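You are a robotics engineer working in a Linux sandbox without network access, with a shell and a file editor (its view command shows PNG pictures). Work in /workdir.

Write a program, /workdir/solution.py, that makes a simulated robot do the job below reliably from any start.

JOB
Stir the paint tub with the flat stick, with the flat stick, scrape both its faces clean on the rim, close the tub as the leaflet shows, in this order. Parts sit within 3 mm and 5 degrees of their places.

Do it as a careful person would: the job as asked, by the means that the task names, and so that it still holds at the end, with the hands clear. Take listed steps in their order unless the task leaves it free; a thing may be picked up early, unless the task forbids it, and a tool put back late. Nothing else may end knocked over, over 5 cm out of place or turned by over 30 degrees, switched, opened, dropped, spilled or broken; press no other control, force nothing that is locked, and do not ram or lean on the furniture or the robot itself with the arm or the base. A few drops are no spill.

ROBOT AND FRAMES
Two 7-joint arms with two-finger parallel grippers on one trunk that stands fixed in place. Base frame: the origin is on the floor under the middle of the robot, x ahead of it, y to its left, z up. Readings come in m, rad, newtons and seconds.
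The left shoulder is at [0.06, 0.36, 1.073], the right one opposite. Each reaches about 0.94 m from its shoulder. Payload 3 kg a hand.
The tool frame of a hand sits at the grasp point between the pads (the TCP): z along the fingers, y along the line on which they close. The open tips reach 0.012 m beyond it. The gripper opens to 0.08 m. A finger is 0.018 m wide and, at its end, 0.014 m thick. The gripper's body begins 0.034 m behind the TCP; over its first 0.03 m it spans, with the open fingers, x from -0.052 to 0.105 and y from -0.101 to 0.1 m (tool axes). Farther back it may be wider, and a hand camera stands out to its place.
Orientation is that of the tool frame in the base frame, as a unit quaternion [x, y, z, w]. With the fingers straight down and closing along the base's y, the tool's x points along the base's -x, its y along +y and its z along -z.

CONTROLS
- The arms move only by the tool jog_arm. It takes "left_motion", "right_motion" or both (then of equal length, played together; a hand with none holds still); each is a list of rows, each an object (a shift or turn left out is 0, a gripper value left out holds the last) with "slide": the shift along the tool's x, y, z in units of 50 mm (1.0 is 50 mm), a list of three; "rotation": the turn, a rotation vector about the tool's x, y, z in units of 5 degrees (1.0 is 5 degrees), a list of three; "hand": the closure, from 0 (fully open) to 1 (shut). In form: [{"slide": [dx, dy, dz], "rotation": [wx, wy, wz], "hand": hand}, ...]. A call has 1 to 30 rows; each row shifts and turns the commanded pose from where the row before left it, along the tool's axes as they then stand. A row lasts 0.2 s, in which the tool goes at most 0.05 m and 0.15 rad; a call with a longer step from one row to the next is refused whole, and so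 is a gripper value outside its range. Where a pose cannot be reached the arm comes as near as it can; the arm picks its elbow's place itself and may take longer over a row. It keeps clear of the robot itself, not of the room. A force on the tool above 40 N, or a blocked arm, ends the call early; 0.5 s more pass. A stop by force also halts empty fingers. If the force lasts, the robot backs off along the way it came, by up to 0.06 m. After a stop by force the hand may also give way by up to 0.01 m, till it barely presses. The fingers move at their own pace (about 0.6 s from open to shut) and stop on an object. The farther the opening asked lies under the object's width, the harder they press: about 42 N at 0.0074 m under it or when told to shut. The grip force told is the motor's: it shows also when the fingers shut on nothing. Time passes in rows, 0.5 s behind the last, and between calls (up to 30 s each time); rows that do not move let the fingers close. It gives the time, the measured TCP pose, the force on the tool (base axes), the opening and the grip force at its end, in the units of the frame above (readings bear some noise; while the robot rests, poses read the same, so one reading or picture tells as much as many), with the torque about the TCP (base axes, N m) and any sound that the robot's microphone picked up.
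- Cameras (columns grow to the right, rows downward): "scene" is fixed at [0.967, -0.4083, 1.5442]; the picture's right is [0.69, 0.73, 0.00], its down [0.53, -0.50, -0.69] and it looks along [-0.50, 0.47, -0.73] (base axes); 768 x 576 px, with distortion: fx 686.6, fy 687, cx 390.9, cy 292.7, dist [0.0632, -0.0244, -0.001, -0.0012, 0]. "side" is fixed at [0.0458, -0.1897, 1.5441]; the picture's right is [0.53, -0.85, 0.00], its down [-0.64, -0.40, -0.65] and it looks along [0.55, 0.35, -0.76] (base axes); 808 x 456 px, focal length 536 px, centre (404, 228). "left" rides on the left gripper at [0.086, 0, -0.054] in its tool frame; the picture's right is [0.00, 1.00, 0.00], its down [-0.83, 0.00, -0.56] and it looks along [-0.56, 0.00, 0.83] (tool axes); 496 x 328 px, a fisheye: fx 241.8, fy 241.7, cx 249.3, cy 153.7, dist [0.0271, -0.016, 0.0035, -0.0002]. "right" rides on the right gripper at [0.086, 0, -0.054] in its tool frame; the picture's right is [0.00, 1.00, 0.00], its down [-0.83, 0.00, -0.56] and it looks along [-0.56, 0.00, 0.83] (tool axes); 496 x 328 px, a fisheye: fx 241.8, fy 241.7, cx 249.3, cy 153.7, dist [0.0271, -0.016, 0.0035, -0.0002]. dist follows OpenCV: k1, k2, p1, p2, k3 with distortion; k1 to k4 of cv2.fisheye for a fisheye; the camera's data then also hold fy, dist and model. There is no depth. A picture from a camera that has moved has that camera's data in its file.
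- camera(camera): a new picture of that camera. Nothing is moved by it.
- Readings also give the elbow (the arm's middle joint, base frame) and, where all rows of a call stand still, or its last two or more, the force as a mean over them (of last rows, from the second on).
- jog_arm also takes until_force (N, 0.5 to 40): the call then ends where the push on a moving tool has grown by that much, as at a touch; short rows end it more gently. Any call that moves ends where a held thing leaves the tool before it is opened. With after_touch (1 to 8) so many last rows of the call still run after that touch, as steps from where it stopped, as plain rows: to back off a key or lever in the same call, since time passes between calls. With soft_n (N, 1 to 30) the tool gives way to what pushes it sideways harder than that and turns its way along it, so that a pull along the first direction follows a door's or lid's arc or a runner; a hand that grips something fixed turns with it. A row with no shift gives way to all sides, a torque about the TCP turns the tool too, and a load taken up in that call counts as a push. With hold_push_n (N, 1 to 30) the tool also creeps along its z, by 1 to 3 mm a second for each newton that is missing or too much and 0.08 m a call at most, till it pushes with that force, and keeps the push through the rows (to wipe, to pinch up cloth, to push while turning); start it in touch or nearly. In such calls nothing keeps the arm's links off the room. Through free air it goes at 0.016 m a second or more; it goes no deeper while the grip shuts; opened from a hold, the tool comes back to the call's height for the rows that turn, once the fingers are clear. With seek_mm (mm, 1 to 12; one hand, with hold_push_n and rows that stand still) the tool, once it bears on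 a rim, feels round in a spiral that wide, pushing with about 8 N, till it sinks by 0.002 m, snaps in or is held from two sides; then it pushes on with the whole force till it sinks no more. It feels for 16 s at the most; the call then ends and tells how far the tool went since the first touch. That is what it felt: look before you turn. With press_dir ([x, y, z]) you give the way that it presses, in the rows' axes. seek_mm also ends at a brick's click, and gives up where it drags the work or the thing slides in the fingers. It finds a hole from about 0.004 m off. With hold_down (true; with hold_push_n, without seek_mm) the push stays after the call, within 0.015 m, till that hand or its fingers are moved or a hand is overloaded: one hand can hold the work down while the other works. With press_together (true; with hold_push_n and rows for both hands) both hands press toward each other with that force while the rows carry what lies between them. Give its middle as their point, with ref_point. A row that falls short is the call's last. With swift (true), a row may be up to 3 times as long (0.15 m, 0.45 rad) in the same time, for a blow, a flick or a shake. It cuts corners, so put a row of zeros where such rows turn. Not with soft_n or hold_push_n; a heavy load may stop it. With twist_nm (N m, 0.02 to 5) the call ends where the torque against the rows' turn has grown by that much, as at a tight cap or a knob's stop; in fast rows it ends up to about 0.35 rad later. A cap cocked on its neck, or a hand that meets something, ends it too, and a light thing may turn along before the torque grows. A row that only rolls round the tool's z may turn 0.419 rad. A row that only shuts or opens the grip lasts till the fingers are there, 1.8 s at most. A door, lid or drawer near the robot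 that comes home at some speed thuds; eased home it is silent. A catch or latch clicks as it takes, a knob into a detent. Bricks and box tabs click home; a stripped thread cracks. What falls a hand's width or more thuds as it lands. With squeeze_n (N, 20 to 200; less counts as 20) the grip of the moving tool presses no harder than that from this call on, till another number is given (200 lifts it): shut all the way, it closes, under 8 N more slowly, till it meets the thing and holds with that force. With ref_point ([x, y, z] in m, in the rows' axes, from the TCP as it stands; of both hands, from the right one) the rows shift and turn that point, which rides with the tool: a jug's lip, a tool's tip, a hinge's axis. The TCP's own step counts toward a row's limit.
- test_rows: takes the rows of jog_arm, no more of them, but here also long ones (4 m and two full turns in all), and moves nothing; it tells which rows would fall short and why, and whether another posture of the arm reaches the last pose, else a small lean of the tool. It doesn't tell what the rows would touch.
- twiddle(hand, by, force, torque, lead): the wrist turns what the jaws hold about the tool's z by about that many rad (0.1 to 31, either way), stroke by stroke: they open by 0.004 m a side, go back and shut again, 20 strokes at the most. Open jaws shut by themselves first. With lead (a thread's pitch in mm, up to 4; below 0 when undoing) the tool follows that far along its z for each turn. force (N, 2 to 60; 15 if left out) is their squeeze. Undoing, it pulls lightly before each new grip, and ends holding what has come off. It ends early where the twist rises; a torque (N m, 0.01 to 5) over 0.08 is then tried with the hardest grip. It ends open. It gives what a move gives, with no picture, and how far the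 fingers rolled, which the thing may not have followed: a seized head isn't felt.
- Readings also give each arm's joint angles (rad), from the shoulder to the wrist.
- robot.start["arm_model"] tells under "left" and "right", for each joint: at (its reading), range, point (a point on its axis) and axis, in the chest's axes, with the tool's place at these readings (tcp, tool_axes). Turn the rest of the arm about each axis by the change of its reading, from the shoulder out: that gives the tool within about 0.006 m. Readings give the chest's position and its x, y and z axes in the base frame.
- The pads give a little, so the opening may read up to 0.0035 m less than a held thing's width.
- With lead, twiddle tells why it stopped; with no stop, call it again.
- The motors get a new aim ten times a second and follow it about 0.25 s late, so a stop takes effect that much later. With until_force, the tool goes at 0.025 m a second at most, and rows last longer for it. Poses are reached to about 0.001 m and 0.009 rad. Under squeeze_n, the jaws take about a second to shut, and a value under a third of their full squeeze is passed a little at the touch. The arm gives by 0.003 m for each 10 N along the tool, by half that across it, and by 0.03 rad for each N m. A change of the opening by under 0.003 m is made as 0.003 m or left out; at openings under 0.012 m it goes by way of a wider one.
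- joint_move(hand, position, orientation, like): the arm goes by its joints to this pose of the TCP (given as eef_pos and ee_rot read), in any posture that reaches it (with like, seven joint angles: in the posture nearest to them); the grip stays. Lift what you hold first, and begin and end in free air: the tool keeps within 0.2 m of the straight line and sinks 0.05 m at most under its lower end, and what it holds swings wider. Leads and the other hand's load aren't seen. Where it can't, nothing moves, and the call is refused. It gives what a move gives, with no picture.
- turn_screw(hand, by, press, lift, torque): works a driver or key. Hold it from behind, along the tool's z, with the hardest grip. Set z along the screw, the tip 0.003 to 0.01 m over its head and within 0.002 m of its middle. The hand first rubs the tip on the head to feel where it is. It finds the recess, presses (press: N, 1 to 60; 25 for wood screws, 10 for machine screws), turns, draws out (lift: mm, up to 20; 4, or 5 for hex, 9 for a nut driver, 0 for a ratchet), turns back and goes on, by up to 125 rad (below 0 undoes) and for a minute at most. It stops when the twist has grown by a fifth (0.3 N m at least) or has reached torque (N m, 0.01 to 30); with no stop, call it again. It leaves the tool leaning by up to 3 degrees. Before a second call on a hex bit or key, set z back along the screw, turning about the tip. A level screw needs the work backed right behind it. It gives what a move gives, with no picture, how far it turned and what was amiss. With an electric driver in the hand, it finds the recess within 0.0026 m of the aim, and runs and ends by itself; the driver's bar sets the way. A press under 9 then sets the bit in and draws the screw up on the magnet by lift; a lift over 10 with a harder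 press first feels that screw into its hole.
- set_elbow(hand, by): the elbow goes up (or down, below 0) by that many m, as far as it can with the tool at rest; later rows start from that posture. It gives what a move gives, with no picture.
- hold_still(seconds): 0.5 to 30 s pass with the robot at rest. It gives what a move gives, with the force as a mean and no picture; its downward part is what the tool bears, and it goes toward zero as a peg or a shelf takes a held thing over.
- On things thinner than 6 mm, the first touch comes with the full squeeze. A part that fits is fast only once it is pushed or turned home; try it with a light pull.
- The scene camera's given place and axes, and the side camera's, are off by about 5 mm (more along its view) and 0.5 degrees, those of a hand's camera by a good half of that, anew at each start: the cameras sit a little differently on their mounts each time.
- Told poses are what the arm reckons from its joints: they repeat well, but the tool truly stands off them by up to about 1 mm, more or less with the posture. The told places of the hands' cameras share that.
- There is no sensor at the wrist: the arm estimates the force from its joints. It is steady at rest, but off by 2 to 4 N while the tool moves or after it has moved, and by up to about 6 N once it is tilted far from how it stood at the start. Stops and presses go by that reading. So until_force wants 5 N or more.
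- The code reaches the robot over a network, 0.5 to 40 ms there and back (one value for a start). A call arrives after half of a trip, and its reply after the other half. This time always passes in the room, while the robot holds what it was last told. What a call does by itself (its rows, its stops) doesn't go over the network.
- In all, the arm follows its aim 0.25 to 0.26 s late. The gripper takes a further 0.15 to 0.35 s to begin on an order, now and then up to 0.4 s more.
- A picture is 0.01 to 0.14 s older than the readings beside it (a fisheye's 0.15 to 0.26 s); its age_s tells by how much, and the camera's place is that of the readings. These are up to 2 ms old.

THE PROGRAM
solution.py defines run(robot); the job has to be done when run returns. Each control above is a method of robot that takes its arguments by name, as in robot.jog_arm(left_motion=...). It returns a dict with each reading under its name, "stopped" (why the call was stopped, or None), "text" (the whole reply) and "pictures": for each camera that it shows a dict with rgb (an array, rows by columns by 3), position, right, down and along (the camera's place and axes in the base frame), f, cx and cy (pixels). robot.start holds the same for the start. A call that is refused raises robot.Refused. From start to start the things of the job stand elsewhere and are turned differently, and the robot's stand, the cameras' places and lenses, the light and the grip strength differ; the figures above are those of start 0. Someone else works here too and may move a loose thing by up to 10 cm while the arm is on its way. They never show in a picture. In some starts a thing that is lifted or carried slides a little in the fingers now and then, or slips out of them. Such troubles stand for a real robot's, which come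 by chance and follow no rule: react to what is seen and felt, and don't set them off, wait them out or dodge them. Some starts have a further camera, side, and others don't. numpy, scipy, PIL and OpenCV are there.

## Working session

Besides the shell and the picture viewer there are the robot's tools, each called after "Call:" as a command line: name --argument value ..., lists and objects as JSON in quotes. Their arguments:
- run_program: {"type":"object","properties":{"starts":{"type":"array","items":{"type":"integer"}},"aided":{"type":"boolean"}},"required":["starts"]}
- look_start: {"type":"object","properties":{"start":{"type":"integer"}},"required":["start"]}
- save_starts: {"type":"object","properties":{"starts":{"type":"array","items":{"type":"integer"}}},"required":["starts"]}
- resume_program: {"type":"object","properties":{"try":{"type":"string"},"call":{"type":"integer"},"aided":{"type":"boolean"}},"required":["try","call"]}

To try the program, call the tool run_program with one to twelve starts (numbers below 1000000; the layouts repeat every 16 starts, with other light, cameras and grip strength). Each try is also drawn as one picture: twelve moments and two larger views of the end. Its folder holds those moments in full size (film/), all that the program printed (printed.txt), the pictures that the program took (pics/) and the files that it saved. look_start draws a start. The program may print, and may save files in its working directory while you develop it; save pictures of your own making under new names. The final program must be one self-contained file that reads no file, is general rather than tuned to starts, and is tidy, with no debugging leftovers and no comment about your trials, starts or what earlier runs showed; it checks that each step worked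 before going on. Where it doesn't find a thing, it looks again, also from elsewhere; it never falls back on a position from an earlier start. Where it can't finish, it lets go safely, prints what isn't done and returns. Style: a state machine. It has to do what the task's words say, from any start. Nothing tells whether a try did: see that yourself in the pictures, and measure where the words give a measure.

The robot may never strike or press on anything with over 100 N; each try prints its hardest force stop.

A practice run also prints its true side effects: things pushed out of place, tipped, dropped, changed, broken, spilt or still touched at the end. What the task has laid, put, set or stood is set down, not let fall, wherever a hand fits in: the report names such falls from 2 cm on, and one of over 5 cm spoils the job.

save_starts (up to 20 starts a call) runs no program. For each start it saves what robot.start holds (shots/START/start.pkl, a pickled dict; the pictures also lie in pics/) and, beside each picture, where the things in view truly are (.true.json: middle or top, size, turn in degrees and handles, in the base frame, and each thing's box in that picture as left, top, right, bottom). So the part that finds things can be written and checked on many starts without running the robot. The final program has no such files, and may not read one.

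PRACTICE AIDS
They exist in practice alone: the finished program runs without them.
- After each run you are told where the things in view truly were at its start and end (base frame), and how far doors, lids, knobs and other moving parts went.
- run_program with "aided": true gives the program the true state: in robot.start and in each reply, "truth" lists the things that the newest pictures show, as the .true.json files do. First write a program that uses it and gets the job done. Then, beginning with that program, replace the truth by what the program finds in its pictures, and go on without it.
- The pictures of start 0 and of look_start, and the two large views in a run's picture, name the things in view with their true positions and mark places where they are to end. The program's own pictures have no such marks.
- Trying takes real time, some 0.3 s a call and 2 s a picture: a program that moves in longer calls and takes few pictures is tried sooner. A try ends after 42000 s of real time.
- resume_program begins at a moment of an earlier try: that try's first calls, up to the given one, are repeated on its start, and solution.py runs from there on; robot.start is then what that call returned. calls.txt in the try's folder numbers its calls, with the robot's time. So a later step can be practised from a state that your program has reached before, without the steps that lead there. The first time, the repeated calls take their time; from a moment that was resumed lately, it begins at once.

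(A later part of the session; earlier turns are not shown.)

View /workdir/my/m.png

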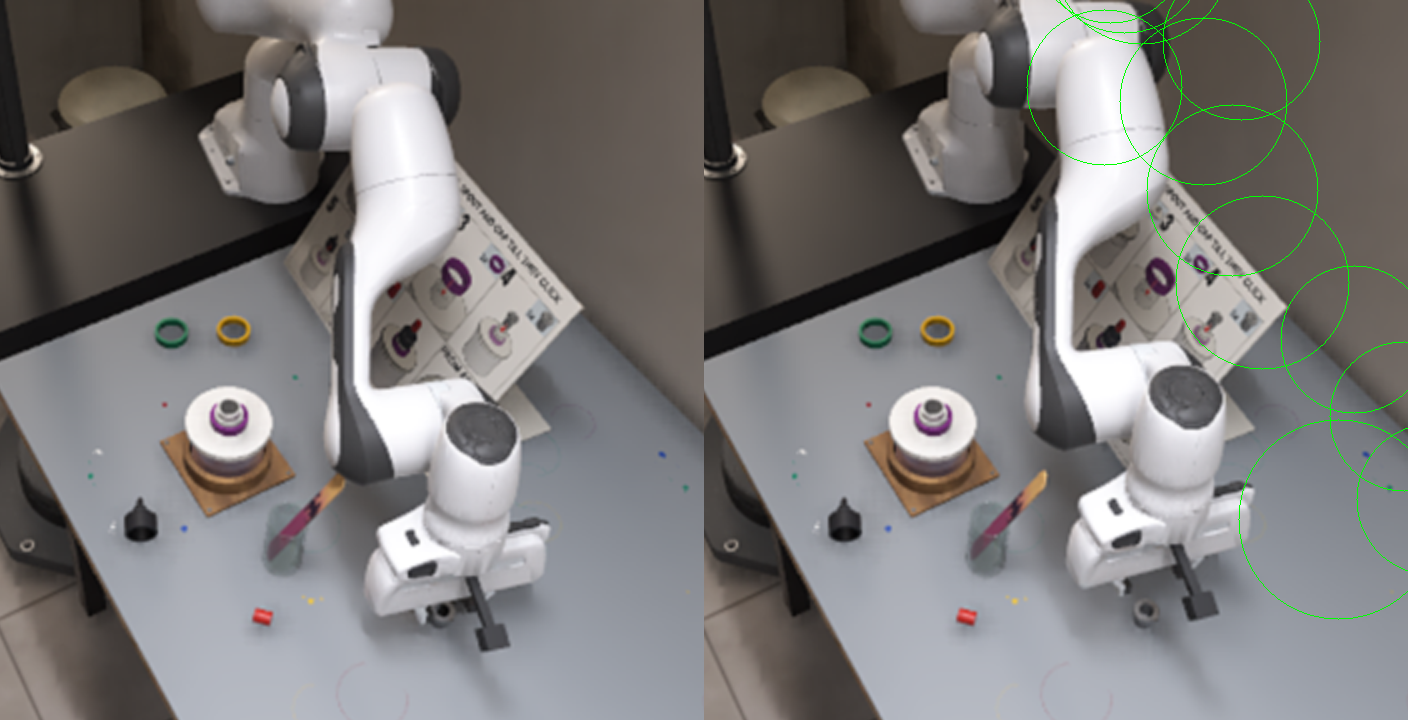

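```bash
cd /workdir && wc -l src/*.py && cat src/10_base.py src/20_arm.py src/25_shapes.py
```

```text
  117 src/10_base.py
  114 src/20_arm.py
  203 src/25_shapes.py
   70 src/30_camera.py
   75 src/40_world.py
  259 src/50_hand.py
  115 src/60_fit.py
  186 src/62_find.py
  256 src/65_sight.py
  262 src/70_plan.py
  388 src/80_job.py
 2045 total
"""Stirs the paint, scrapes the stick clean on the tub's rim and closes the tub as the leaflet shows.

The hands' cameras find every thing by matching its outline. One hand stirs, scrapes and stands the stick back in
its glass while the other watches. Then the lid, the ring of the leaflet's colour, the sieve, the spout and the cap
are fitted in turn. Job, at the end of this file, is the state machine; each step is checked by sight, touch or
sound, and one that did not work is tried again after a new look.
"""

import contextlib
import functools
import itertools
import math
from collections import namedtuple

import cv2
import numpy as np
from scipy import ndimage
from scipy.optimize import least_squares
from scipy.spatial.transform import Rotation

# ---------------------------------------------------------------- geometry

X, Y, Z = np.eye(3)
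DEG = math.pi / 180


def unit(v):
    v = np.asarray(v, float)
    return v / np.maximum(np.linalg.norm(v, axis=-1, keepdims=True), 1e-12)


def norm(v):
    return float(np.linalg.norm(v))


def rot(v):
    return Rotation.from_rotvec(np.reshape(v, (-1, 3))).as_matrix().reshape(np.shape(v) + (3,))


def rotvec(R):
    return Rotation.from_matrix(R).as_rotvec()


def angle(a, b):
    return math.acos(np.clip(unit(a) @ unit(b), -1, 1))


def heading(a):
    return np.stack([np.cos(a), np.sin(a), np.zeros_like(a)], -1)


def pose(p=(0, 0, 0), R=np.eye(3)):
    T = np.zeros(np.broadcast_shapes(np.shape(p)[:-1], np.shape(R)[:-2]) + (4, 4))
    T[..., :3, :3], T[..., :3, 3], T[..., 3, 3] = R, p, 1
    return T


def frame(p, z, y=None):
    """The pose at p with this z axis and a y axis as near to y as may be."""
    z = unit(z)
    if y is None:
        y = Y if abs(z[1]) < 0.9 else X
    y = unit(y - z * (y @ z))
    return pose(p, np.column_stack([np.cross(y, z), y, z]))


def spin(v):
    return pose(R=rot(v))


def shifted(T, d):
    T = T.copy()
    T[..., :3, 3] += d
    return T


def inv(T):
    return np.linalg.inv(T)


def apply(T, points):
    return points @ np.swapaxes(T[..., :3, :3], -1, -2) + T[..., None, :3, 3]


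def between(A, B, s):
    """The pose at the fraction s of the straight way from A to B."""
    turn = rotvec(A[:3, :3].T @ B[:3, :3])
    return pose(A[:3, 3] + s * (B[:3, 3] - A[:3, 3]), A[:3, :3] @ rot(turn * s))


def apart(A, B):
    """Distance and angle between two poses."""
    return norm(B[:3, 3] - A[:3, 3]), norm(rotvec(A[:3, :3].T @ B[:3, :3]))


def divide(way, step, turn):
    """The poses after the first along a polyline of poses, at most step and turn apart."""
    out = []
    for A, B in zip(way, way[1:]):
        d, a = apart(A, B)
        n = max(1, math.ceil(max(d / step, a / turn)))
        out += [between(A, B, (i + 1) / n) for i in range(n)]
    return out


class Trouble(Exception):
    """A step did not work out; the state machine looks again and retries."""


class OutOfReach(Trouble):
    """No arm can get to a place."""


class Missing(Trouble):
    """A thing is not where it was last seen."""


# ---------------------------------------------------------------- arm model

def balls(xs, ys, zs, r):
    return np.array([[x, y, z, r] for x in xs for y in ys for z in zs])


HAND_BALLS = np.vstack([
    balls([-0.016, 0.016], np.linspace(-0.086, 0.086, 9), [-0.05, -0.072], 0.016),
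    balls([0], np.linspace(-0.072, 0.072, 5), [-0.1, -0.125], 0.034),
    balls([-0.044], [-0.012, 0.012], [-0.042, -0.06, -0.078], 0.009),
    balls([0.088], [0], [-0.054], 0.022),
    balls([0.075], [0], [-0.08], 0.02),
    balls([0.055], [0], [-0.105], 0.02),
    balls([0], [0], [-0.15, -0.185, -0.215, -0.24], 0.053),
])


FINGER_BALLS = np.vstack([balls([-0.006, 0.006], [0.003, 0.011], [0.009, 0.001], 0.003),
                          balls([0], [0.012], [-0.008], 0.011), balls([0], [0.022], [-0.024], 0.013)])


def finger_balls(opening):
    """Balls that cover both fingers at this opening (or each of these), in the tool frame."""
    one = FINGER_BALLS + np.asarray(opening)[..., None, None] * [0, 0.5, 0, 0]
    return np.concatenate([one, one * [1, -1, 1, 1]], -2)


def place_balls(T, local):
    centres = apply(T, local[..., :3])
    return np.concatenate([centres, np.broadcast_to(local[..., 3:], centres.shape[:-1] + (1,))], -1)


class Arm:
    """Forward and inverse kinematics of one arm, for many postures at once."""

    def __init__(self, model, chest):
        self.zero = np.array(model["at"])
        self.low, self.high = np.array(model["range"]).T
        self.points = np.array(model["point"]) + chest
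        self.axes = unit(model["axis"])
        x, y, z = model["tool_axes"]
        self.tool = frame(np.array(model["tcp"]) + chest, np.array(z), np.array(y))
        self.cross = np.array([np.cross(np.eye(3), a) for a in self.axes])
        self.shoulder, _, upper, elbow, wrist = self.points[:5]
        back = self.axes[4] * np.sign(self.axes[4] @ (elbow - wrist))
        hinge, side = self.axes[3], self.axes[5]
        self.link_balls = [
            (2, np.array([[*(self.shoulder + s * (upper - self.shoulder)), 0.07] for s in (0.3, 0.6, 0.9)]
                         + [[*(elbow + s * hinge), 0.062] for s in (-0.055, 0.055)])),
            (4, np.array([[*wrist, 0.066]] + [[*(wrist + s * back), 0.06] for s in (0.17, 0.24, 0.31)]
                         + [[*(wrist + s * back + t * side), 0.052]
                            for s, t in ((0, 0.08), (0.06, 0.08), (0.12, 0.06))]))]

    def links(self, q):
        d = np.atleast_2d(q) - self.zero
        T, out = np.eye(4), []
        for i, K in enumerate(self.cross):
            J = np.tile(np.eye(4), (len(d), 1, 1))
            J[:, :3, :3] += np.sin(d[:, i, None, None]) * K + (1 - np.cos(d[:, i, None, None])) * (K @ K)
            J[:, :3, 3] = self.points[i] - J[:, :3, :3] @ self.points[i]
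            T = T @ J
            out.append(T)
        return out

    def forward(self, q):
        return self.links(q)[-1] @ self.tool

    def arm_balls(self, q):
        links = self.links(q)
        return np.concatenate([place_balls(links[i], b) for i, b in self.link_balls], 1)

    def solve(self, goals, seeds, rounds=30):
        """Damped least squares from the seeds. Gives the postures and which of them reach."""
        q = np.array(seeds, float)
        for k in range(rounds + 1):
            links = self.links(q)
            T = links[-1] @ self.tool
            error = np.hstack([goals[:, :3, 3] - T[:, :3, 3],
                               0.3 * rotvec(goals[:, :3, :3] @ np.swapaxes(T[:, :3, :3], 1, 2))])
            size = np.linalg.norm(error, axis=1)
            if k == rounds or size.max() < 1e-4:
                return q, size < 5e-4
            J = np.empty((len(q), 6, 7))
            for i, L in enumerate(links):
                axis = L[:, :3, :3] @ self.axes[i]
                point = L[:, :3, :3] @ self.points[i] + L[:, :3, 3]
                J[:, :3, i], J[:, 3:, i] = np.cross(axis, T[:, :3, 3] - point), 0.3 * axis
            Jt = np.swapaxes(J, 1, 2)
            damping = (1e-5 + 0.02 * size)[:, None, None] * np.eye(6)
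            step = (Jt @ np.linalg.solve(J @ Jt + damping, error[..., None]))[..., 0]
            step /= np.maximum(1, np.abs(step).max(1, keepdims=True) / 0.5)
            q = np.clip(q + step, self.low, self.high)

    def seeds(self, goal):
        """Elbow-up postures that face the goal, with several swivels and turns of the wrist."""
        reach = goal[:3, 3] - 0.2 * goal[:3, 2] - self.shoulder
        sign = self.axes[0][2]
        base = sign * math.atan2(reach[1], reach[0])
        out = np.array([[base - 0.6 * s, 0.3, s, 1.7, 0, 1.1, 0] for s in (0, -0.7, 0.7)])
        rolls = []
        for q, T in zip(out, self.forward(out)):
            x = T[:3, :3].T @ goal[:3, 0]
            roll = sign * math.atan2(x[1], x[0])
            rolls.append([[*q[:6], r] for r in (roll - 2 * math.pi, roll, roll + 2 * math.pi)
                          if self.low[6] - 0.7 < r < self.high[6] + 0.7])
        return np.clip(sum(rolls, []), self.low, self.high)

    def slack(self, q):
        """How far (rad) postures are from a joint's stop, a straight elbow or a straight wrist."""
        q = np.atleast_2d(q)
        stops = np.minimum(q - self.low, self.high - q).min(1)
        return np.minimum(stops, q[:, 3] - 0.55)


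# ---------------------------------------------------------------- the shapes of things

TABLE = 0.74
TUB_FLOOR, TUB_HEIGHT, PAINT_LEVEL = 0.006, 0.08, 0.035
VESSELS = ("glass", "tub")
STICK_LENGTH, STICK_HALF = 0.2, 0.0125
TIP_HEIGHT = 0.012  # Of the stick's tip over the foot of the vessel that it leans in.
LEAFLET_HALF, LEAFLET_RISE, LEAFLET_RUN, LEAFLET_DEPTH = 0.21, 0.265, 0.135, 0.195


def mm(values):
    return np.array(values, float) / 1000


# Round things, along their own z from the foot up: the corners (height, radius) of the outside, and other rims.
PROFILES = {
    "tub": mm([(0, 57.7), (25.5, 57.7), (25.5, 48.5), (80, 48.5)]),
    "glass": mm([(0, 24), (100, 24)]),
    "lid": mm([(0.3, 54.6), (10.4, 54.6), (10.4, 17.7), (29.1, 17.7), (29.1, 15), (40.7, 15)]),
    "ring": mm([(0.5, 23.9), (12.5, 23.9)]),
    "sieve": mm([(1.5, 10.6), (21.7, 11), (21.7, 14.65), (29.6, 14.65)]),
    "spout": mm([(0.2, 20.25), (23.1, 20.25), (32.8, 8.85), (35.9, 8.85), (35.9, 4.4), (46.8, 4.4), (50.8, 3.1)]),
    "cap": mm([(0.4, 8.15), (20.4, 8.1)]),
}
RIMS = {"tub": mm([(25.5, 49.7)]), "lid": mm([(40.7, 12)]), "ring": mm([(0.5, 19.4), (12.5, 19.4)]),
        "sieve": mm([(29.6, 8.25)])}
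BORES = {"ring": 0.0194}
PLAIN = ("ring", "spout", "cap")  # Of one dark colour, so that only their silhouettes show.

# Flat things: their plane in the thing's frame, the corners of the outline in it, and half the thickness.
SLABS = {
    "tub": (pose([0, 0, -TUB_FLOOR / 2]), mm([(-65, -65), (65, -65), (65, 65), (-65, 65)]), TUB_FLOOR / 2),
    "stick": (spin(X * 90 * DEG), mm([(-12.5, 8), (-9, 2), (-4, 0), (4, 0), (9, 2), (12.5, 8), (12.5, 190),
                                      (9, 197), (4, 200), (-4, 200), (-9, 197), (-12.5, 190)]), 0.001),
    "leaflet": (spin(X * math.atan2(LEAFLET_RISE, LEAFLET_RUN)),
                mm([(-210, 0), (210, 0), (210, 297), (-210, 297)]), 0.0005),
}

# What a camera sees of a gripper, in the tool frame; the finger is the one at +y, with the jaws shut.
FINGER_BOXES = mm([[(-9.5, 1.2, -10), (9.5, 14.5, 12.5)], [(-10, 5, -20), (10, 24, 0)],
                   [(-11, 12, -36), (11, 36, -14)]])
PAD_EDGES = mm([[(9, 2, 9.3), (9, 8, 9.3)], [(9, 9.4, -3.5), (9, 9.4, 7.5)], [(-7, 9.15, -5), (7, 9.15, -5)],
                [(-9, 2, -5.3), (-9, 8, -5.3)], [(-9, 0.4, -4), (-9, 0.4, 1)]])
PALM_BOX = mm([(-33, -110, -100), (33, 110, -33)])

# How the parts can lie on the table: tilt of the axis and height of the foot. The first is the handiest.
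RESTS = {
    "lid": [(0.0, 0.0)],
    "ring": [(0.0, 0.0)],
    "sieve": [(79 * DEG, 0.0103), (0.0, 0.0), (180 * DEG, 0.0298)],
    "spout": [(90 * DEG, 0.0205), (121 * DEG, 0.0295), (0.0, 0.0)],
    "cap": [(90 * DEG, 0.0084), (0.0, 0.0)],
}


def kind_of(name):
    return name.split()[-1]


def yaw_of(P):
    return math.atan2(-P[0, 1], P[1, 1])


@functools.cache
def cylinders(kind, pick=max):
    """Cylinders (from, to, radius) round a thing or, with pick=min, inside it."""
    if kind == "stick":
        return [(0.0, STICK_LENGTH, STICK_HALF)]
    out = []
    for a, b in zip(PROFILES[kind], PROFILES[kind][1:]):
        if b[0] > a[0]:
            cuts = np.linspace(a, b, 2 + int(abs(b[1] - a[1]) / 0.004))
            out += [(p[0], q[0], pick(p[1], q[1])) for p, q in zip(cuts, cuts[1:])]
    return out


def bulk_of(name):
    """The middle of a thing's bulk, in its own frame."""
    if name == "leaflet":
        return np.array([0, LEAFLET_RUN, LEAFLET_RISE]) / 2
    low, high, radius = np.array(cylinders(kind_of(name))).T
    return np.average((low + high) / 2, weights=(high - low) * radius ** 2) * Z


def middle_of(name, T):
    return apply(T, bulk_of(name)[None])[..., 0, :]


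def cover(name):
    """Balls that cover a thing, in its own frame."""
    out = []
    for low, high, radius in cylinders(kind_of(name)):
        r = min(radius, max(high - low, 0.006) / 2)
        around = [0 * X] if radius - r < 0.002 else [(radius - r) * heading(a * 30 * DEG) for a in range(12)]
        for z in np.linspace(low + r, high - r, math.ceil(max(high - low - 2 * r, 0) / (1.5 * r)) + 1):
            out += [[*(p + z * Z), r] for p in around]
    return np.array(out)


def distance_to(name, T, points):
    """Distance of points from the thing at T, below zero inside it."""
    local = (points - T[:3, 3]) @ T[:3, :3]
    x, y, z = np.moveaxis(local, -1, 0)
    if name == "leaflet":
        front = (z * LEAFLET_RUN - y * LEAFLET_RISE) / math.hypot(LEAFLET_RUN, LEAFLET_RISE)
        return np.maximum.reduce([np.abs(x) - LEAFLET_HALF, front, z - LEAFLET_RISE, y - LEAFLET_DEPTH]) - 0.004
    sides = [(np.hypot(x, y) - radius, np.maximum(low - z, z - high)) for low, high, radius in cylinders(kind_of(name))]
    if name == "tub":
        sides.append((np.maximum(np.abs(x), np.abs(y)) - SLABS["tub"][1].max(), z))
    return np.minimum.reduce([np.hypot(np.maximum(a, 0), np.maximum(b, 0)) + np.minimum(np.maximum(a, b), 0)
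                              for a, b in sides])


def sight_lines(T, points, eye):
    """Starts and ways of the lines from points to the eye, in the frame T."""
    return (points - T[:3, 3]) @ T[:3, :3], (eye - points) @ T[:3, :3]


def span(start, way, low, high):
    """The stretch (0 to 1) of lines in which a coordinate lies between low and high."""
    way = np.where(np.abs(way) < 1e-9, 1e-9, way)
    a, b = (low - start) / way, (high - start) / way
    return np.maximum(np.minimum(a, b), 0), np.minimum(np.maximum(a, b), 1)


def crosses_box(start, way, low, high):
    first, last = span(start, way, low, high)
    return first.max(-1) < last.min(-1)


def crosses_round(kind, start, way, margin):
    def radius_at(t):
        return np.hypot(start[..., 0] + t * way[..., 0], start[..., 1] + t * way[..., 1])

    nearest = -(start[..., :2] * way[..., :2]).sum(-1) / np.maximum((way[..., :2] ** 2).sum(-1), 1e-12)
    hit = np.zeros(nearest.shape, bool)
    for low, high, radius in cylinders(kind, min):
        first, last = span(start[..., 2], way[..., 2], low - margin, high + margin)
        inside = (first < last) & (radius_at(np.clip(nearest, first, last)) < radius + margin)
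        if kind in BORES:
            inside &= np.maximum(radius_at(first), radius_at(last)) > BORES[kind] - margin
        hit |= inside
    return hit


def hides(name, T, points, eye, margin):
    """Whether the thing at T, grown by the margin, stands between points and the eye."""
    kind = kind_of(name)
    if kind in PROFILES:
        return crosses_round(kind, *sight_lines(T, points, eye), margin)
    plane, corners, half = SLABS[kind]
    return crosses_box(*sight_lines(T @ plane, points, eye),
                       np.r_[corners.min(0), -half] - margin, np.r_[corners.max(0), half] + margin)


def round_lines(kind, eye, spacing):
    """Points and directions on the rims and on the flanks of a round thing, for each eye in its frame."""
    profile = PROFILES[kind]
    closed = np.vstack([[0, 0], profile, [profile[-1, 0], 0]])
    ways = unit(np.diff(closed, axis=0))
    convex = ways[:-1, 1] * ways[1:, 0] - ways[:-1, 0] * ways[1:, 1] > 0.4
    for height, radius in [*profile[convex], *RIMS.get(kind, [])]:
        a = np.linspace(0, 2 * math.pi, max(round(2 * math.pi * radius / spacing), 8), endpoint=False)
        out = np.broadcast_to(heading(a), (len(eye), len(a), 3))
        yield radius * out + height * Z, np.cross(Z, out)
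    for (h0, r0), (h1, r1) in zip(profile, profile[1:]):
        if h1 - h0 > 0.003:
            touch = (r0 - (eye[:, 2] - h0) * (r0 - r1) / (h1 - h0)) / np.maximum(np.hypot(eye[:, 0], eye[:, 1]), 1e-6)
            count = max(round((h1 - h0) / spacing), 1)
            s = ((np.arange(count) + 0.5) / count)[:, None]
            for side in (1, -1):
                out = heading(np.arctan2(eye[:, 1], eye[:, 0]) + side * np.arccos(np.clip(touch, -1, 1)))[:, None]
                along = ((r1 - r0) * out + (h1 - h0) * Z) * (np.abs(touch) < 1)[:, None, None]
                yield r0 * out + h0 * Z + s * along, along + 0 * s


def flat_lines(kind, eye, spacing):
    """Points and directions on the silhouette of a flat thing, for each eye in its frame."""
    plane, corners, half = SLABS[kind]
    eye = apply(inv(plane), eye)
    corners = np.pad(corners, ((0, 0), (0, 1)))
    for a, b in zip(corners, np.roll(corners, -1, 0)):
        count = max(round(norm(b - a) / spacing), 1)
        edge_seen = (eye - a) @ np.cross(b - a, Z) > 0
        depth = half * np.sign(eye[:, 2]) * np.where(edge_seen, -1, 1)
        points = a + np.outer((np.arange(count) + 0.5) / count, b - a) + depth[:, None, None] * Z
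        yield apply(plane, points), 0 * points + plane[:3, :3] @ (b - a)


def outline(name, poses, eye, spacing):
    """For each pose of a thing: points on its edges, their directions, and which of them it does not hide itself."""
    kind = kind_of(name)
    eye = apply(inv(poses), eye[None])[:, 0]
    lines = [*(round_lines(kind, eye, spacing) if kind in PROFILES else ()),
             *(flat_lines(kind, eye, spacing) if kind in SLABS else ())]
    points, tangents = (np.concatenate(parts, 1) for parts in zip(*lines))
    seen = tangents.any(-1)
    if kind in PROFILES:
        rays = eye[:, None] - points
        seen &= ~crosses_round(kind, points - rays * (kind in PLAIN), rays * (1 + (kind in PLAIN)), -0.0002)
    return apply(poses, points), tangents @ np.swapaxes(poses[:, :3, :3], 1, 2), seen
```

```bash
cd /workdir && cat src/40_world.py src/50_hand.py
```

```text
# ---------------------------------------------------------------- the room

# The room is not looked at beyond the table, so the arms keep within SIDE_LIMIT, and out of the corner beside and
# behind each shoulder where things hang on a wall (x up to, |y| from, z from and to).
SIDE_LIMIT = 0.58
WALL_HOOKS = (0.25, 0.488, 1.25, 1.335)


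class World:
    """Where things were last seen, how far balls stay from them, and what they hide."""

    def __init__(self):
        self.things = {}
        self.stack = ["tub"]
        self.footholds = []
        self.level = TABLE + LEAFLET_RISE  # Nothing goes lower until the tall things have been found.

    @contextlib.contextmanager
    def supposing(self, name, T):
        """For a while the thing is at T or, with None, nowhere."""
        before = self.things.pop(name, None)
        if T is not None:
            self.things[name] = T
        try:
            yield
        finally:
            self.things.pop(name, None)
            if before is not None:
                self.things[name] = before

    def put(self, name, T):
        """Notes where a thing is. The tub and what has been fitted to it go together."""
        if name in self.stack and name in self.things:
            shift = (T - self.things[name])[:3, 3]
            self.things.update({part: shifted(self.things[part], shift) for part in self.stack})
        self.things[name] = T

    def gap_to_things(self, spheres, skip=()):
        gap = SIDE_LIMIT - np.abs(spheres[..., 1])
        for name, T in self.things.items():
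            if name not in skip:
                gap = np.minimum(gap, distance_to(name, T, spheres[..., :3]))
        return (gap - spheres[..., 3]).min(-1)

    def has_room(self, name, poses):
        """Whether a thing could be at these poses without lying inside another."""
        return self.gap_to_things(place_balls(poses, cover(name)), skip=(name,)) > -0.007

    def gap_to_table(self, spheres):
        return (spheres[..., 2] - spheres[..., 3] - self.level).min(-1)

    @staticmethod
    def gap_to_hooks(spheres):
        x, y, z, radius = np.moveaxis(spheres, -1, 0)
        front, side, low, high = WALL_HOOKS
        outside = np.maximum([x - front, side - np.abs(y), low - z, z - high], 0)
        return (np.linalg.norm(outside, axis=0) - radius).min(-1)

    def gap(self, spheres, skip=()):
        """The least of all gaps. That to the hooks counts for more, as their corner holds a margin already."""
        return np.minimum.reduce([self.gap_to_things(spheres, skip), self.gap_to_table(spheres),
                                  4 * self.gap_to_hooks(spheres)])

    def in_sight(self, view, points, name, margin=0.0015):
        """Whether the view shows these points of the named thing; the glass hides nothing."""
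        seen = view.shows(points)
        live = np.nonzero(seen)
        hidden = np.zeros(len(live[0]), bool)
        for other, T in {**self.things, **view.loads}.items():
            if other not in (name, "glass"):
                hidden |= hides(other, T, points[live], view.eye, margin)
        seen[live] = ~hidden
        return seen


# ---------------------------------------------------------------- moving a hand

OPEN, FINGERTIP = 0.08, 0.012


class Hand:
    """One arm with its gripper and camera."""

    def __init__(self, robot, side, world, readings):
        self.robot, self.side, self.world, self.readings = robot, side, world, readings
        self.arm = Arm(robot.start["arm_model"][side], np.array(robot.start["chest position"]))
        self.aim = self.pose
        self.mount = inv(self.pose) @ camera_pose(robot.start["pictures"][side])
        self.camera_error = pose()
        self.other = None
        self.rest = self.arm.solve(frame([0.4, 0.38 * np.sign(self.arm.shoulder[1]), 1.38], -Z, Y)[None],
                                   [[0, -0.4, 0, 1.7, 0, 1.8, 0]])[0][0]
        self.load = None
        self.in_hand = None
        self.grip = 0.0
        self.opening = OPEN
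        self.clicked = False
        self.random = np.random.default_rng(0)

    def read(self, name):
        return np.array(self.readings[f"{self.side}_{name}"], float)

    @property
    def pose(self):
        return pose(self.read("eef_pos"), Rotation.from_quat(self.read("ee_rot")).as_matrix())

    @property
    def joints(self):
        return self.read("joint angles")

    @property
    def width(self):
        return float(self.read("width"))

    @property
    def held(self):
        return self.pose @ self.in_hand

    @property
    def parked(self):
        return apart(self.pose, self.arm.forward(self.rest)[0])[0] < 0.02

    @property
    def station(self):
        """The posture that the other arm has to reckon with: an empty hand is parked while that one works."""
        return self.joints if self.load else self.rest

    def call(self, control, **arguments):
        try:
            reply = getattr(self.robot, control)(**arguments)
        except self.robot.Refused as refusal:
            raise OutOfReach(f"the robot refused a move: {refusal}") from refusal
        self.readings.update(reply)
        self.clicked |= "heard: snap" in reply["text"]
        return reply

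    # -- clearance

    def body(self, q):
        """Balls of the whole arm in these postures, with what the hand holds."""
        local = [HAND_BALLS, finger_balls(self.opening)]
        if self.load:
            local.append(place_balls(self.in_hand, cover(self.load)))
        return np.concatenate([self.arm.arm_balls(q), place_balls(self.arm.forward(q), np.vstack(local))], 1)

    def gap_to_robot(self, spheres, posture):
        """Distance from the other arm in that posture and from the mast between the two."""
        arm = self.other.arm
        hand = apply(arm.forward(posture)[0], -0.07 * Z[None])[0]
        other = np.vstack([arm.arm_balls(posture)[0], place_balls(arm.forward(posture)[0], HAND_BALLS[-4:]),
                           [*hand, 0.115], [*arm.shoulder, 0.12]])
        d = np.linalg.norm(spheres[..., None, :3] - other[:, :3], axis=-1) - other[:, 3]
        mast = np.hypot(spheres[..., 0], spheres[..., 1]) - 0.08
        return (np.minimum(d.min(-1), mast) - spheres[..., 3]).min(-1)

    def follow(self, ways, start=None):
        """For each way (a row of poses): the best posture to begin in, and the room (m) that it leaves."""
        seeds = [self.arm.seeds(way[0]) if start is None else [start] for way in ways]
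        owner = np.repeat(np.arange(len(ways)), [len(s) for s in seeds])
        q, ok = self.arm.solve(ways[owner, 0], np.vstack(seeds))
        first, room = q, np.where(ok, 1.0, -1.0)
        for k in range(ways.shape[1]):
            live = np.flatnonzero(room > 0)
            if not len(live):
                break
            q = q.copy()
            q[live], ok = self.arm.solve(ways[owner[live], k], q[live], 12)
            links = self.arm.arm_balls(q[live])
            wrist = place_balls(ways[owner[live], k], HAND_BALLS[-4:])
            room[live] = np.minimum.reduce([
                room[live], np.where(ok, 1, -1), 0.1 * self.arm.slack(q[live]), self.world.gap(links) - 0.01,
                self.gap_to_robot(np.concatenate([links, wrist], 1), self.other.station) - 0.03])
        ease = np.minimum(room, 0.035) - 0.004 * np.abs(first[:, 2]) - 0.001 * np.abs(first[:, 6] - self.joints[6])
        best = [max(np.flatnonzero(owner == i), key=lambda j: ease[j] - (room[j] <= 0)) for i in range(len(ways))]
        return first[best], room[best]

    def rate(self, ways, opening, touching=(), start=None, bias=0.0):
        """A cost for each way, infinite where it cannot be taken, and the posture to begin it in."""
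        body = place_balls(ways, HAND_BALLS)
        fingers = place_balls(ways, finger_balls(np.reshape(opening, (-1, 1))))
        gap = np.minimum(self.world.gap_to_things(body), self.world.gap_to_things(fingers, touching)).min(1)
        gap = np.minimum(gap, 2 * self.world.gap_to_table(body).min(1))
        rough = 3 * np.maximum(1 - gap / 0.018, 0) ** 2 + bias
        free = np.flatnonzero((gap > 0.003) & (self.world.gap_to_table(fingers).min(1) > 0))
        free = free[np.argsort(rough[free])[:1200]]
        cost, q = np.full(len(ways), np.inf), np.zeros((len(ways), 7))
        if len(free):
            q[free], room = self.follow(ways[free], start)
            strain = 3 * np.maximum(1 - room / 0.03, 0) ** 2 + 0.02 * np.abs(q[free, 6] - self.joints[6])
            cost[free] = np.where(room > 0.002, rough[free] + strain, np.inf)
        return cost, q

    # -- moves

    def jog(self, rows, **options):
        return self.call("jog_arm", **{f"{self.side}_motion": rows}, **options)

    def send(self, way, step, turn=0.12, **options):
        """Commands straight moves through these poses. Gives the last reply."""
        poses = divide([self.aim, *way], step, turn)
        for i in range(0, len(poses), 30):
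            chunk = [self.aim] + poses[i:i + 30]
            steps = [inv(A) @ B for A, B in zip(chunk, chunk[1:])]
            reply = self.jog([{"slide": (D[:3, 3] / 0.05).tolist(),
                               "rotation": (rotvec(D[:3, :3]) / (5 * DEG)).tolist()} for D in steps], **options)
            if reply["stopped"] or "out of reach" in reply["text"]:
                self.aim = min(divide(chunk, 0.0002, 0.002), key=lambda T: np.dot(apart(T, self.pose), [1, 0.1]))
                if apart(self.aim, self.pose)[0] > 0.003:
                    self.aim = self.pose
                break
            self.aim = chunk[-1]
        return reply

    def glide(self, *way, step=0.025, turn=0.12):
        """Straight moves through free air. Raises Trouble where the arm is stopped or falls short."""
        for _ in range(2):
            reply = self.send(way, step, turn)
            if reply["stopped"]:
                raise Trouble(f"the {self.side} hand was stopped: {reply['stopped']}")
            distance, turned = apart(self.pose, way[-1])
            if distance < 0.004 and turned < 0.04:
                return
            self.aim, way = self.pose, way[-1:]
        raise Trouble(f"the {self.side} hand fell short by {distance:.3f} m")

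    def feel(self, goal, force, step=0.004):
        """A slow straight move that ends at a touch. Tells whether there was one."""
        reply = self.send([goal], step, until_force=force)
        if self.load and not self.holds():
            raise Trouble(f"the {self.load} has left the {self.side} hand")
        return bool(reply["stopped"])

    def holds(self):
        return self.load is not None and self.width > max(self.grip - 0.004, 0.0008)

    def settle(self, goal, within=0.0006):
        """Trims the aim until the hand really stands at the goal."""
        for _ in range(3):
            error = goal[:3, 3] - self.pose[:3, 3]
            if norm(error) < within:
                return
            self.send([shifted(self.aim, 0.7 * error)], 0.01)

    def jaws(self, opening, **options):
        self.opening = opening
        return self.jog([{"hand": float(1 - opening / OPEN)}], **options)

    def route_room(self, routes):
        """The clearance that routes (each a row of postures) have to spare; less will do at tight ends."""
        s = np.linspace(0, 1, 13)[:, None]
        q = (routes[:, :-1, None] * (1 - s) + routes[:, 1:, None] * s).reshape(-1, 7)
        spheres, tool = self.body(q), self.arm.forward(q)[:, :3, 3]
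        gap = np.minimum.reduce([self.world.gap(spheres, skip=(self.load,)),
                                 self.gap_to_robot(spheres[:, spheres[0, :, 3] > 0.03], self.other.joints) - 0.02,
                                 np.linalg.norm(tool[:, :2] - self.arm.shoulder[:2], axis=1) - 0.18])
        gap = gap.reshape(len(routes), -1)
        needed = np.clip(np.minimum(gap[:, :1], gap[:, -1:]) - 0.004, 0.002, 0.03)
        leaving = gap[:, :1] - 0.004 + 0.1 * np.linalg.norm(tool - tool[0], axis=1).reshape(gap.shape)
        return (gap - np.minimum(needed, leaving)).min(1)

    def way_up(self, q):
        """The shift, for each metre of rise, with which the hand in this posture keeps clearest of things."""
        ways = Z + np.vstack([0 * X, *(lean * heading(np.arange(8) * 45 * DEG) for lean in (0.2, 0.4))])
        rises = np.pad(ways, ((0, 0), (0, 1)))[:, None, None] * np.arange(0.02, 0.15, 0.02)[:, None, None]
        gap = np.minimum(self.world.gap_to_things(self.body(q) + rises, skip=(self.load,)), 0.015)
        return ways[np.argmax(gap.min(1) + gap.mean(1) - 0.015 * np.linalg.norm(ways - Z, axis=1))]

    def route_to(self, end):
        """Postures that lead through free air to the posture end, or None."""
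        ends = np.array([self.joints, end])
        if self.route_room(ends[None])[0] >= 0:
            return ends
        lifts = np.array([[0.0, 0.04, 0.08, 0.14, 0.2, 0.28]]).T
        raised = [self.arm.solve(np.array([shifted(T, d) for d in lifts * self.way_up(q)]), np.tile(q, (6, 1)))[0]
                  for T, q in zip(self.arm.forward(ends), ends)]
        pairs = np.array(list(itertools.product(*raised)))
        middles = pairs.mean(1)
        straight = self.arm.solve(np.array([between(*self.arm.forward(pair), 0.5) for pair in pairs]), middles)[0]
        strays = (straight + self.random.normal(0, spread, straight.shape) for spread in np.linspace(0.1, 0.5, 12))
        for vias in (middles, straight, *strays):
            routes = np.array([[ends[0], a, via, b, end] for (a, b), via in zip(pairs, vias)])
            routes[:, 2] = np.clip(routes[:, 2], self.arm.low + 0.05, self.arm.high - 0.05)
            routes = routes[self.route_room(routes) >= 0]
            if len(routes):
                route = routes[np.linalg.norm(np.diff(routes, axis=1), axis=2).sum(1).argmin()]
                route = np.delete(route, 2, 0) if vias is middles else route
                return route[np.r_[True, np.abs(np.diff(route, axis=0)).max(1) > 1e-3]]
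        return None

    def travel(self, goal, q, route=None):
        """Through free air to the goal, arriving in the posture q."""
        route = self.route_to(q) if route is None else route
        if route is None:
            raise Trouble(f"no clear way for the {self.side} arm")
        for a, b in zip(route, route[1:]):
            n = math.ceil(max(np.abs(b - a)[:6].max() / 0.9, abs(b[6] - a[6]) / 2.5, 0.01))
            for k in range(1, n + 1):
                via = a + (b - a) * k / n
                self.move_joints(goal if np.allclose(via, q) else self.arm.forward(via)[0], via)

    def move_joints(self, T, q):
        """Goes by the joints to the pose T in the posture q or, where that is refused, glides along the same way."""
        try:
            reply = self.call("joint_move", hand=self.side, position=T[:3, 3].tolist(),
                              orientation=Rotation.from_matrix(T[:3, :3]).as_quat().tolist(), like=q.tolist())
        except OutOfReach:
            self.glide(*self.arm.forward(np.linspace(self.joints, q, 6)[1:-1]), T)
            return
        self.aim = self.pose if reply["stopped"] else T
        if reply["stopped"]:
            raise Trouble(f"the {self.side} arm was stopped: {reply['stopped']}")

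    def go(self, goals, bias=0.0):
        """Through free air to the easiest of the goals. Tells whether any could be reached."""
        self.other.park()
        cost, q = self.rate(goals[:, None], self.opening, bias=bias)
        cost += 0.05 * np.abs(q - self.joints).sum(1)
        for best in np.argsort(cost)[:min(np.isfinite(cost).sum(), 4)]:
            route = self.route_to(q[best])
            if route is not None:
                self.travel(goals[best], q[best], route)
                return True
        return False

    def park(self):
        if not self.load and not self.parked:
            self.travel(self.arm.forward(self.rest)[0], self.rest)

    def look(self):
        """A picture by this hand's camera. Pictures lag behind the readings, so the arm comes to rest first."""
        self.call("hold_still", seconds=0.5)
        return View(self.robot.camera(camera=self.side)["pictures"][self.side], self)
```

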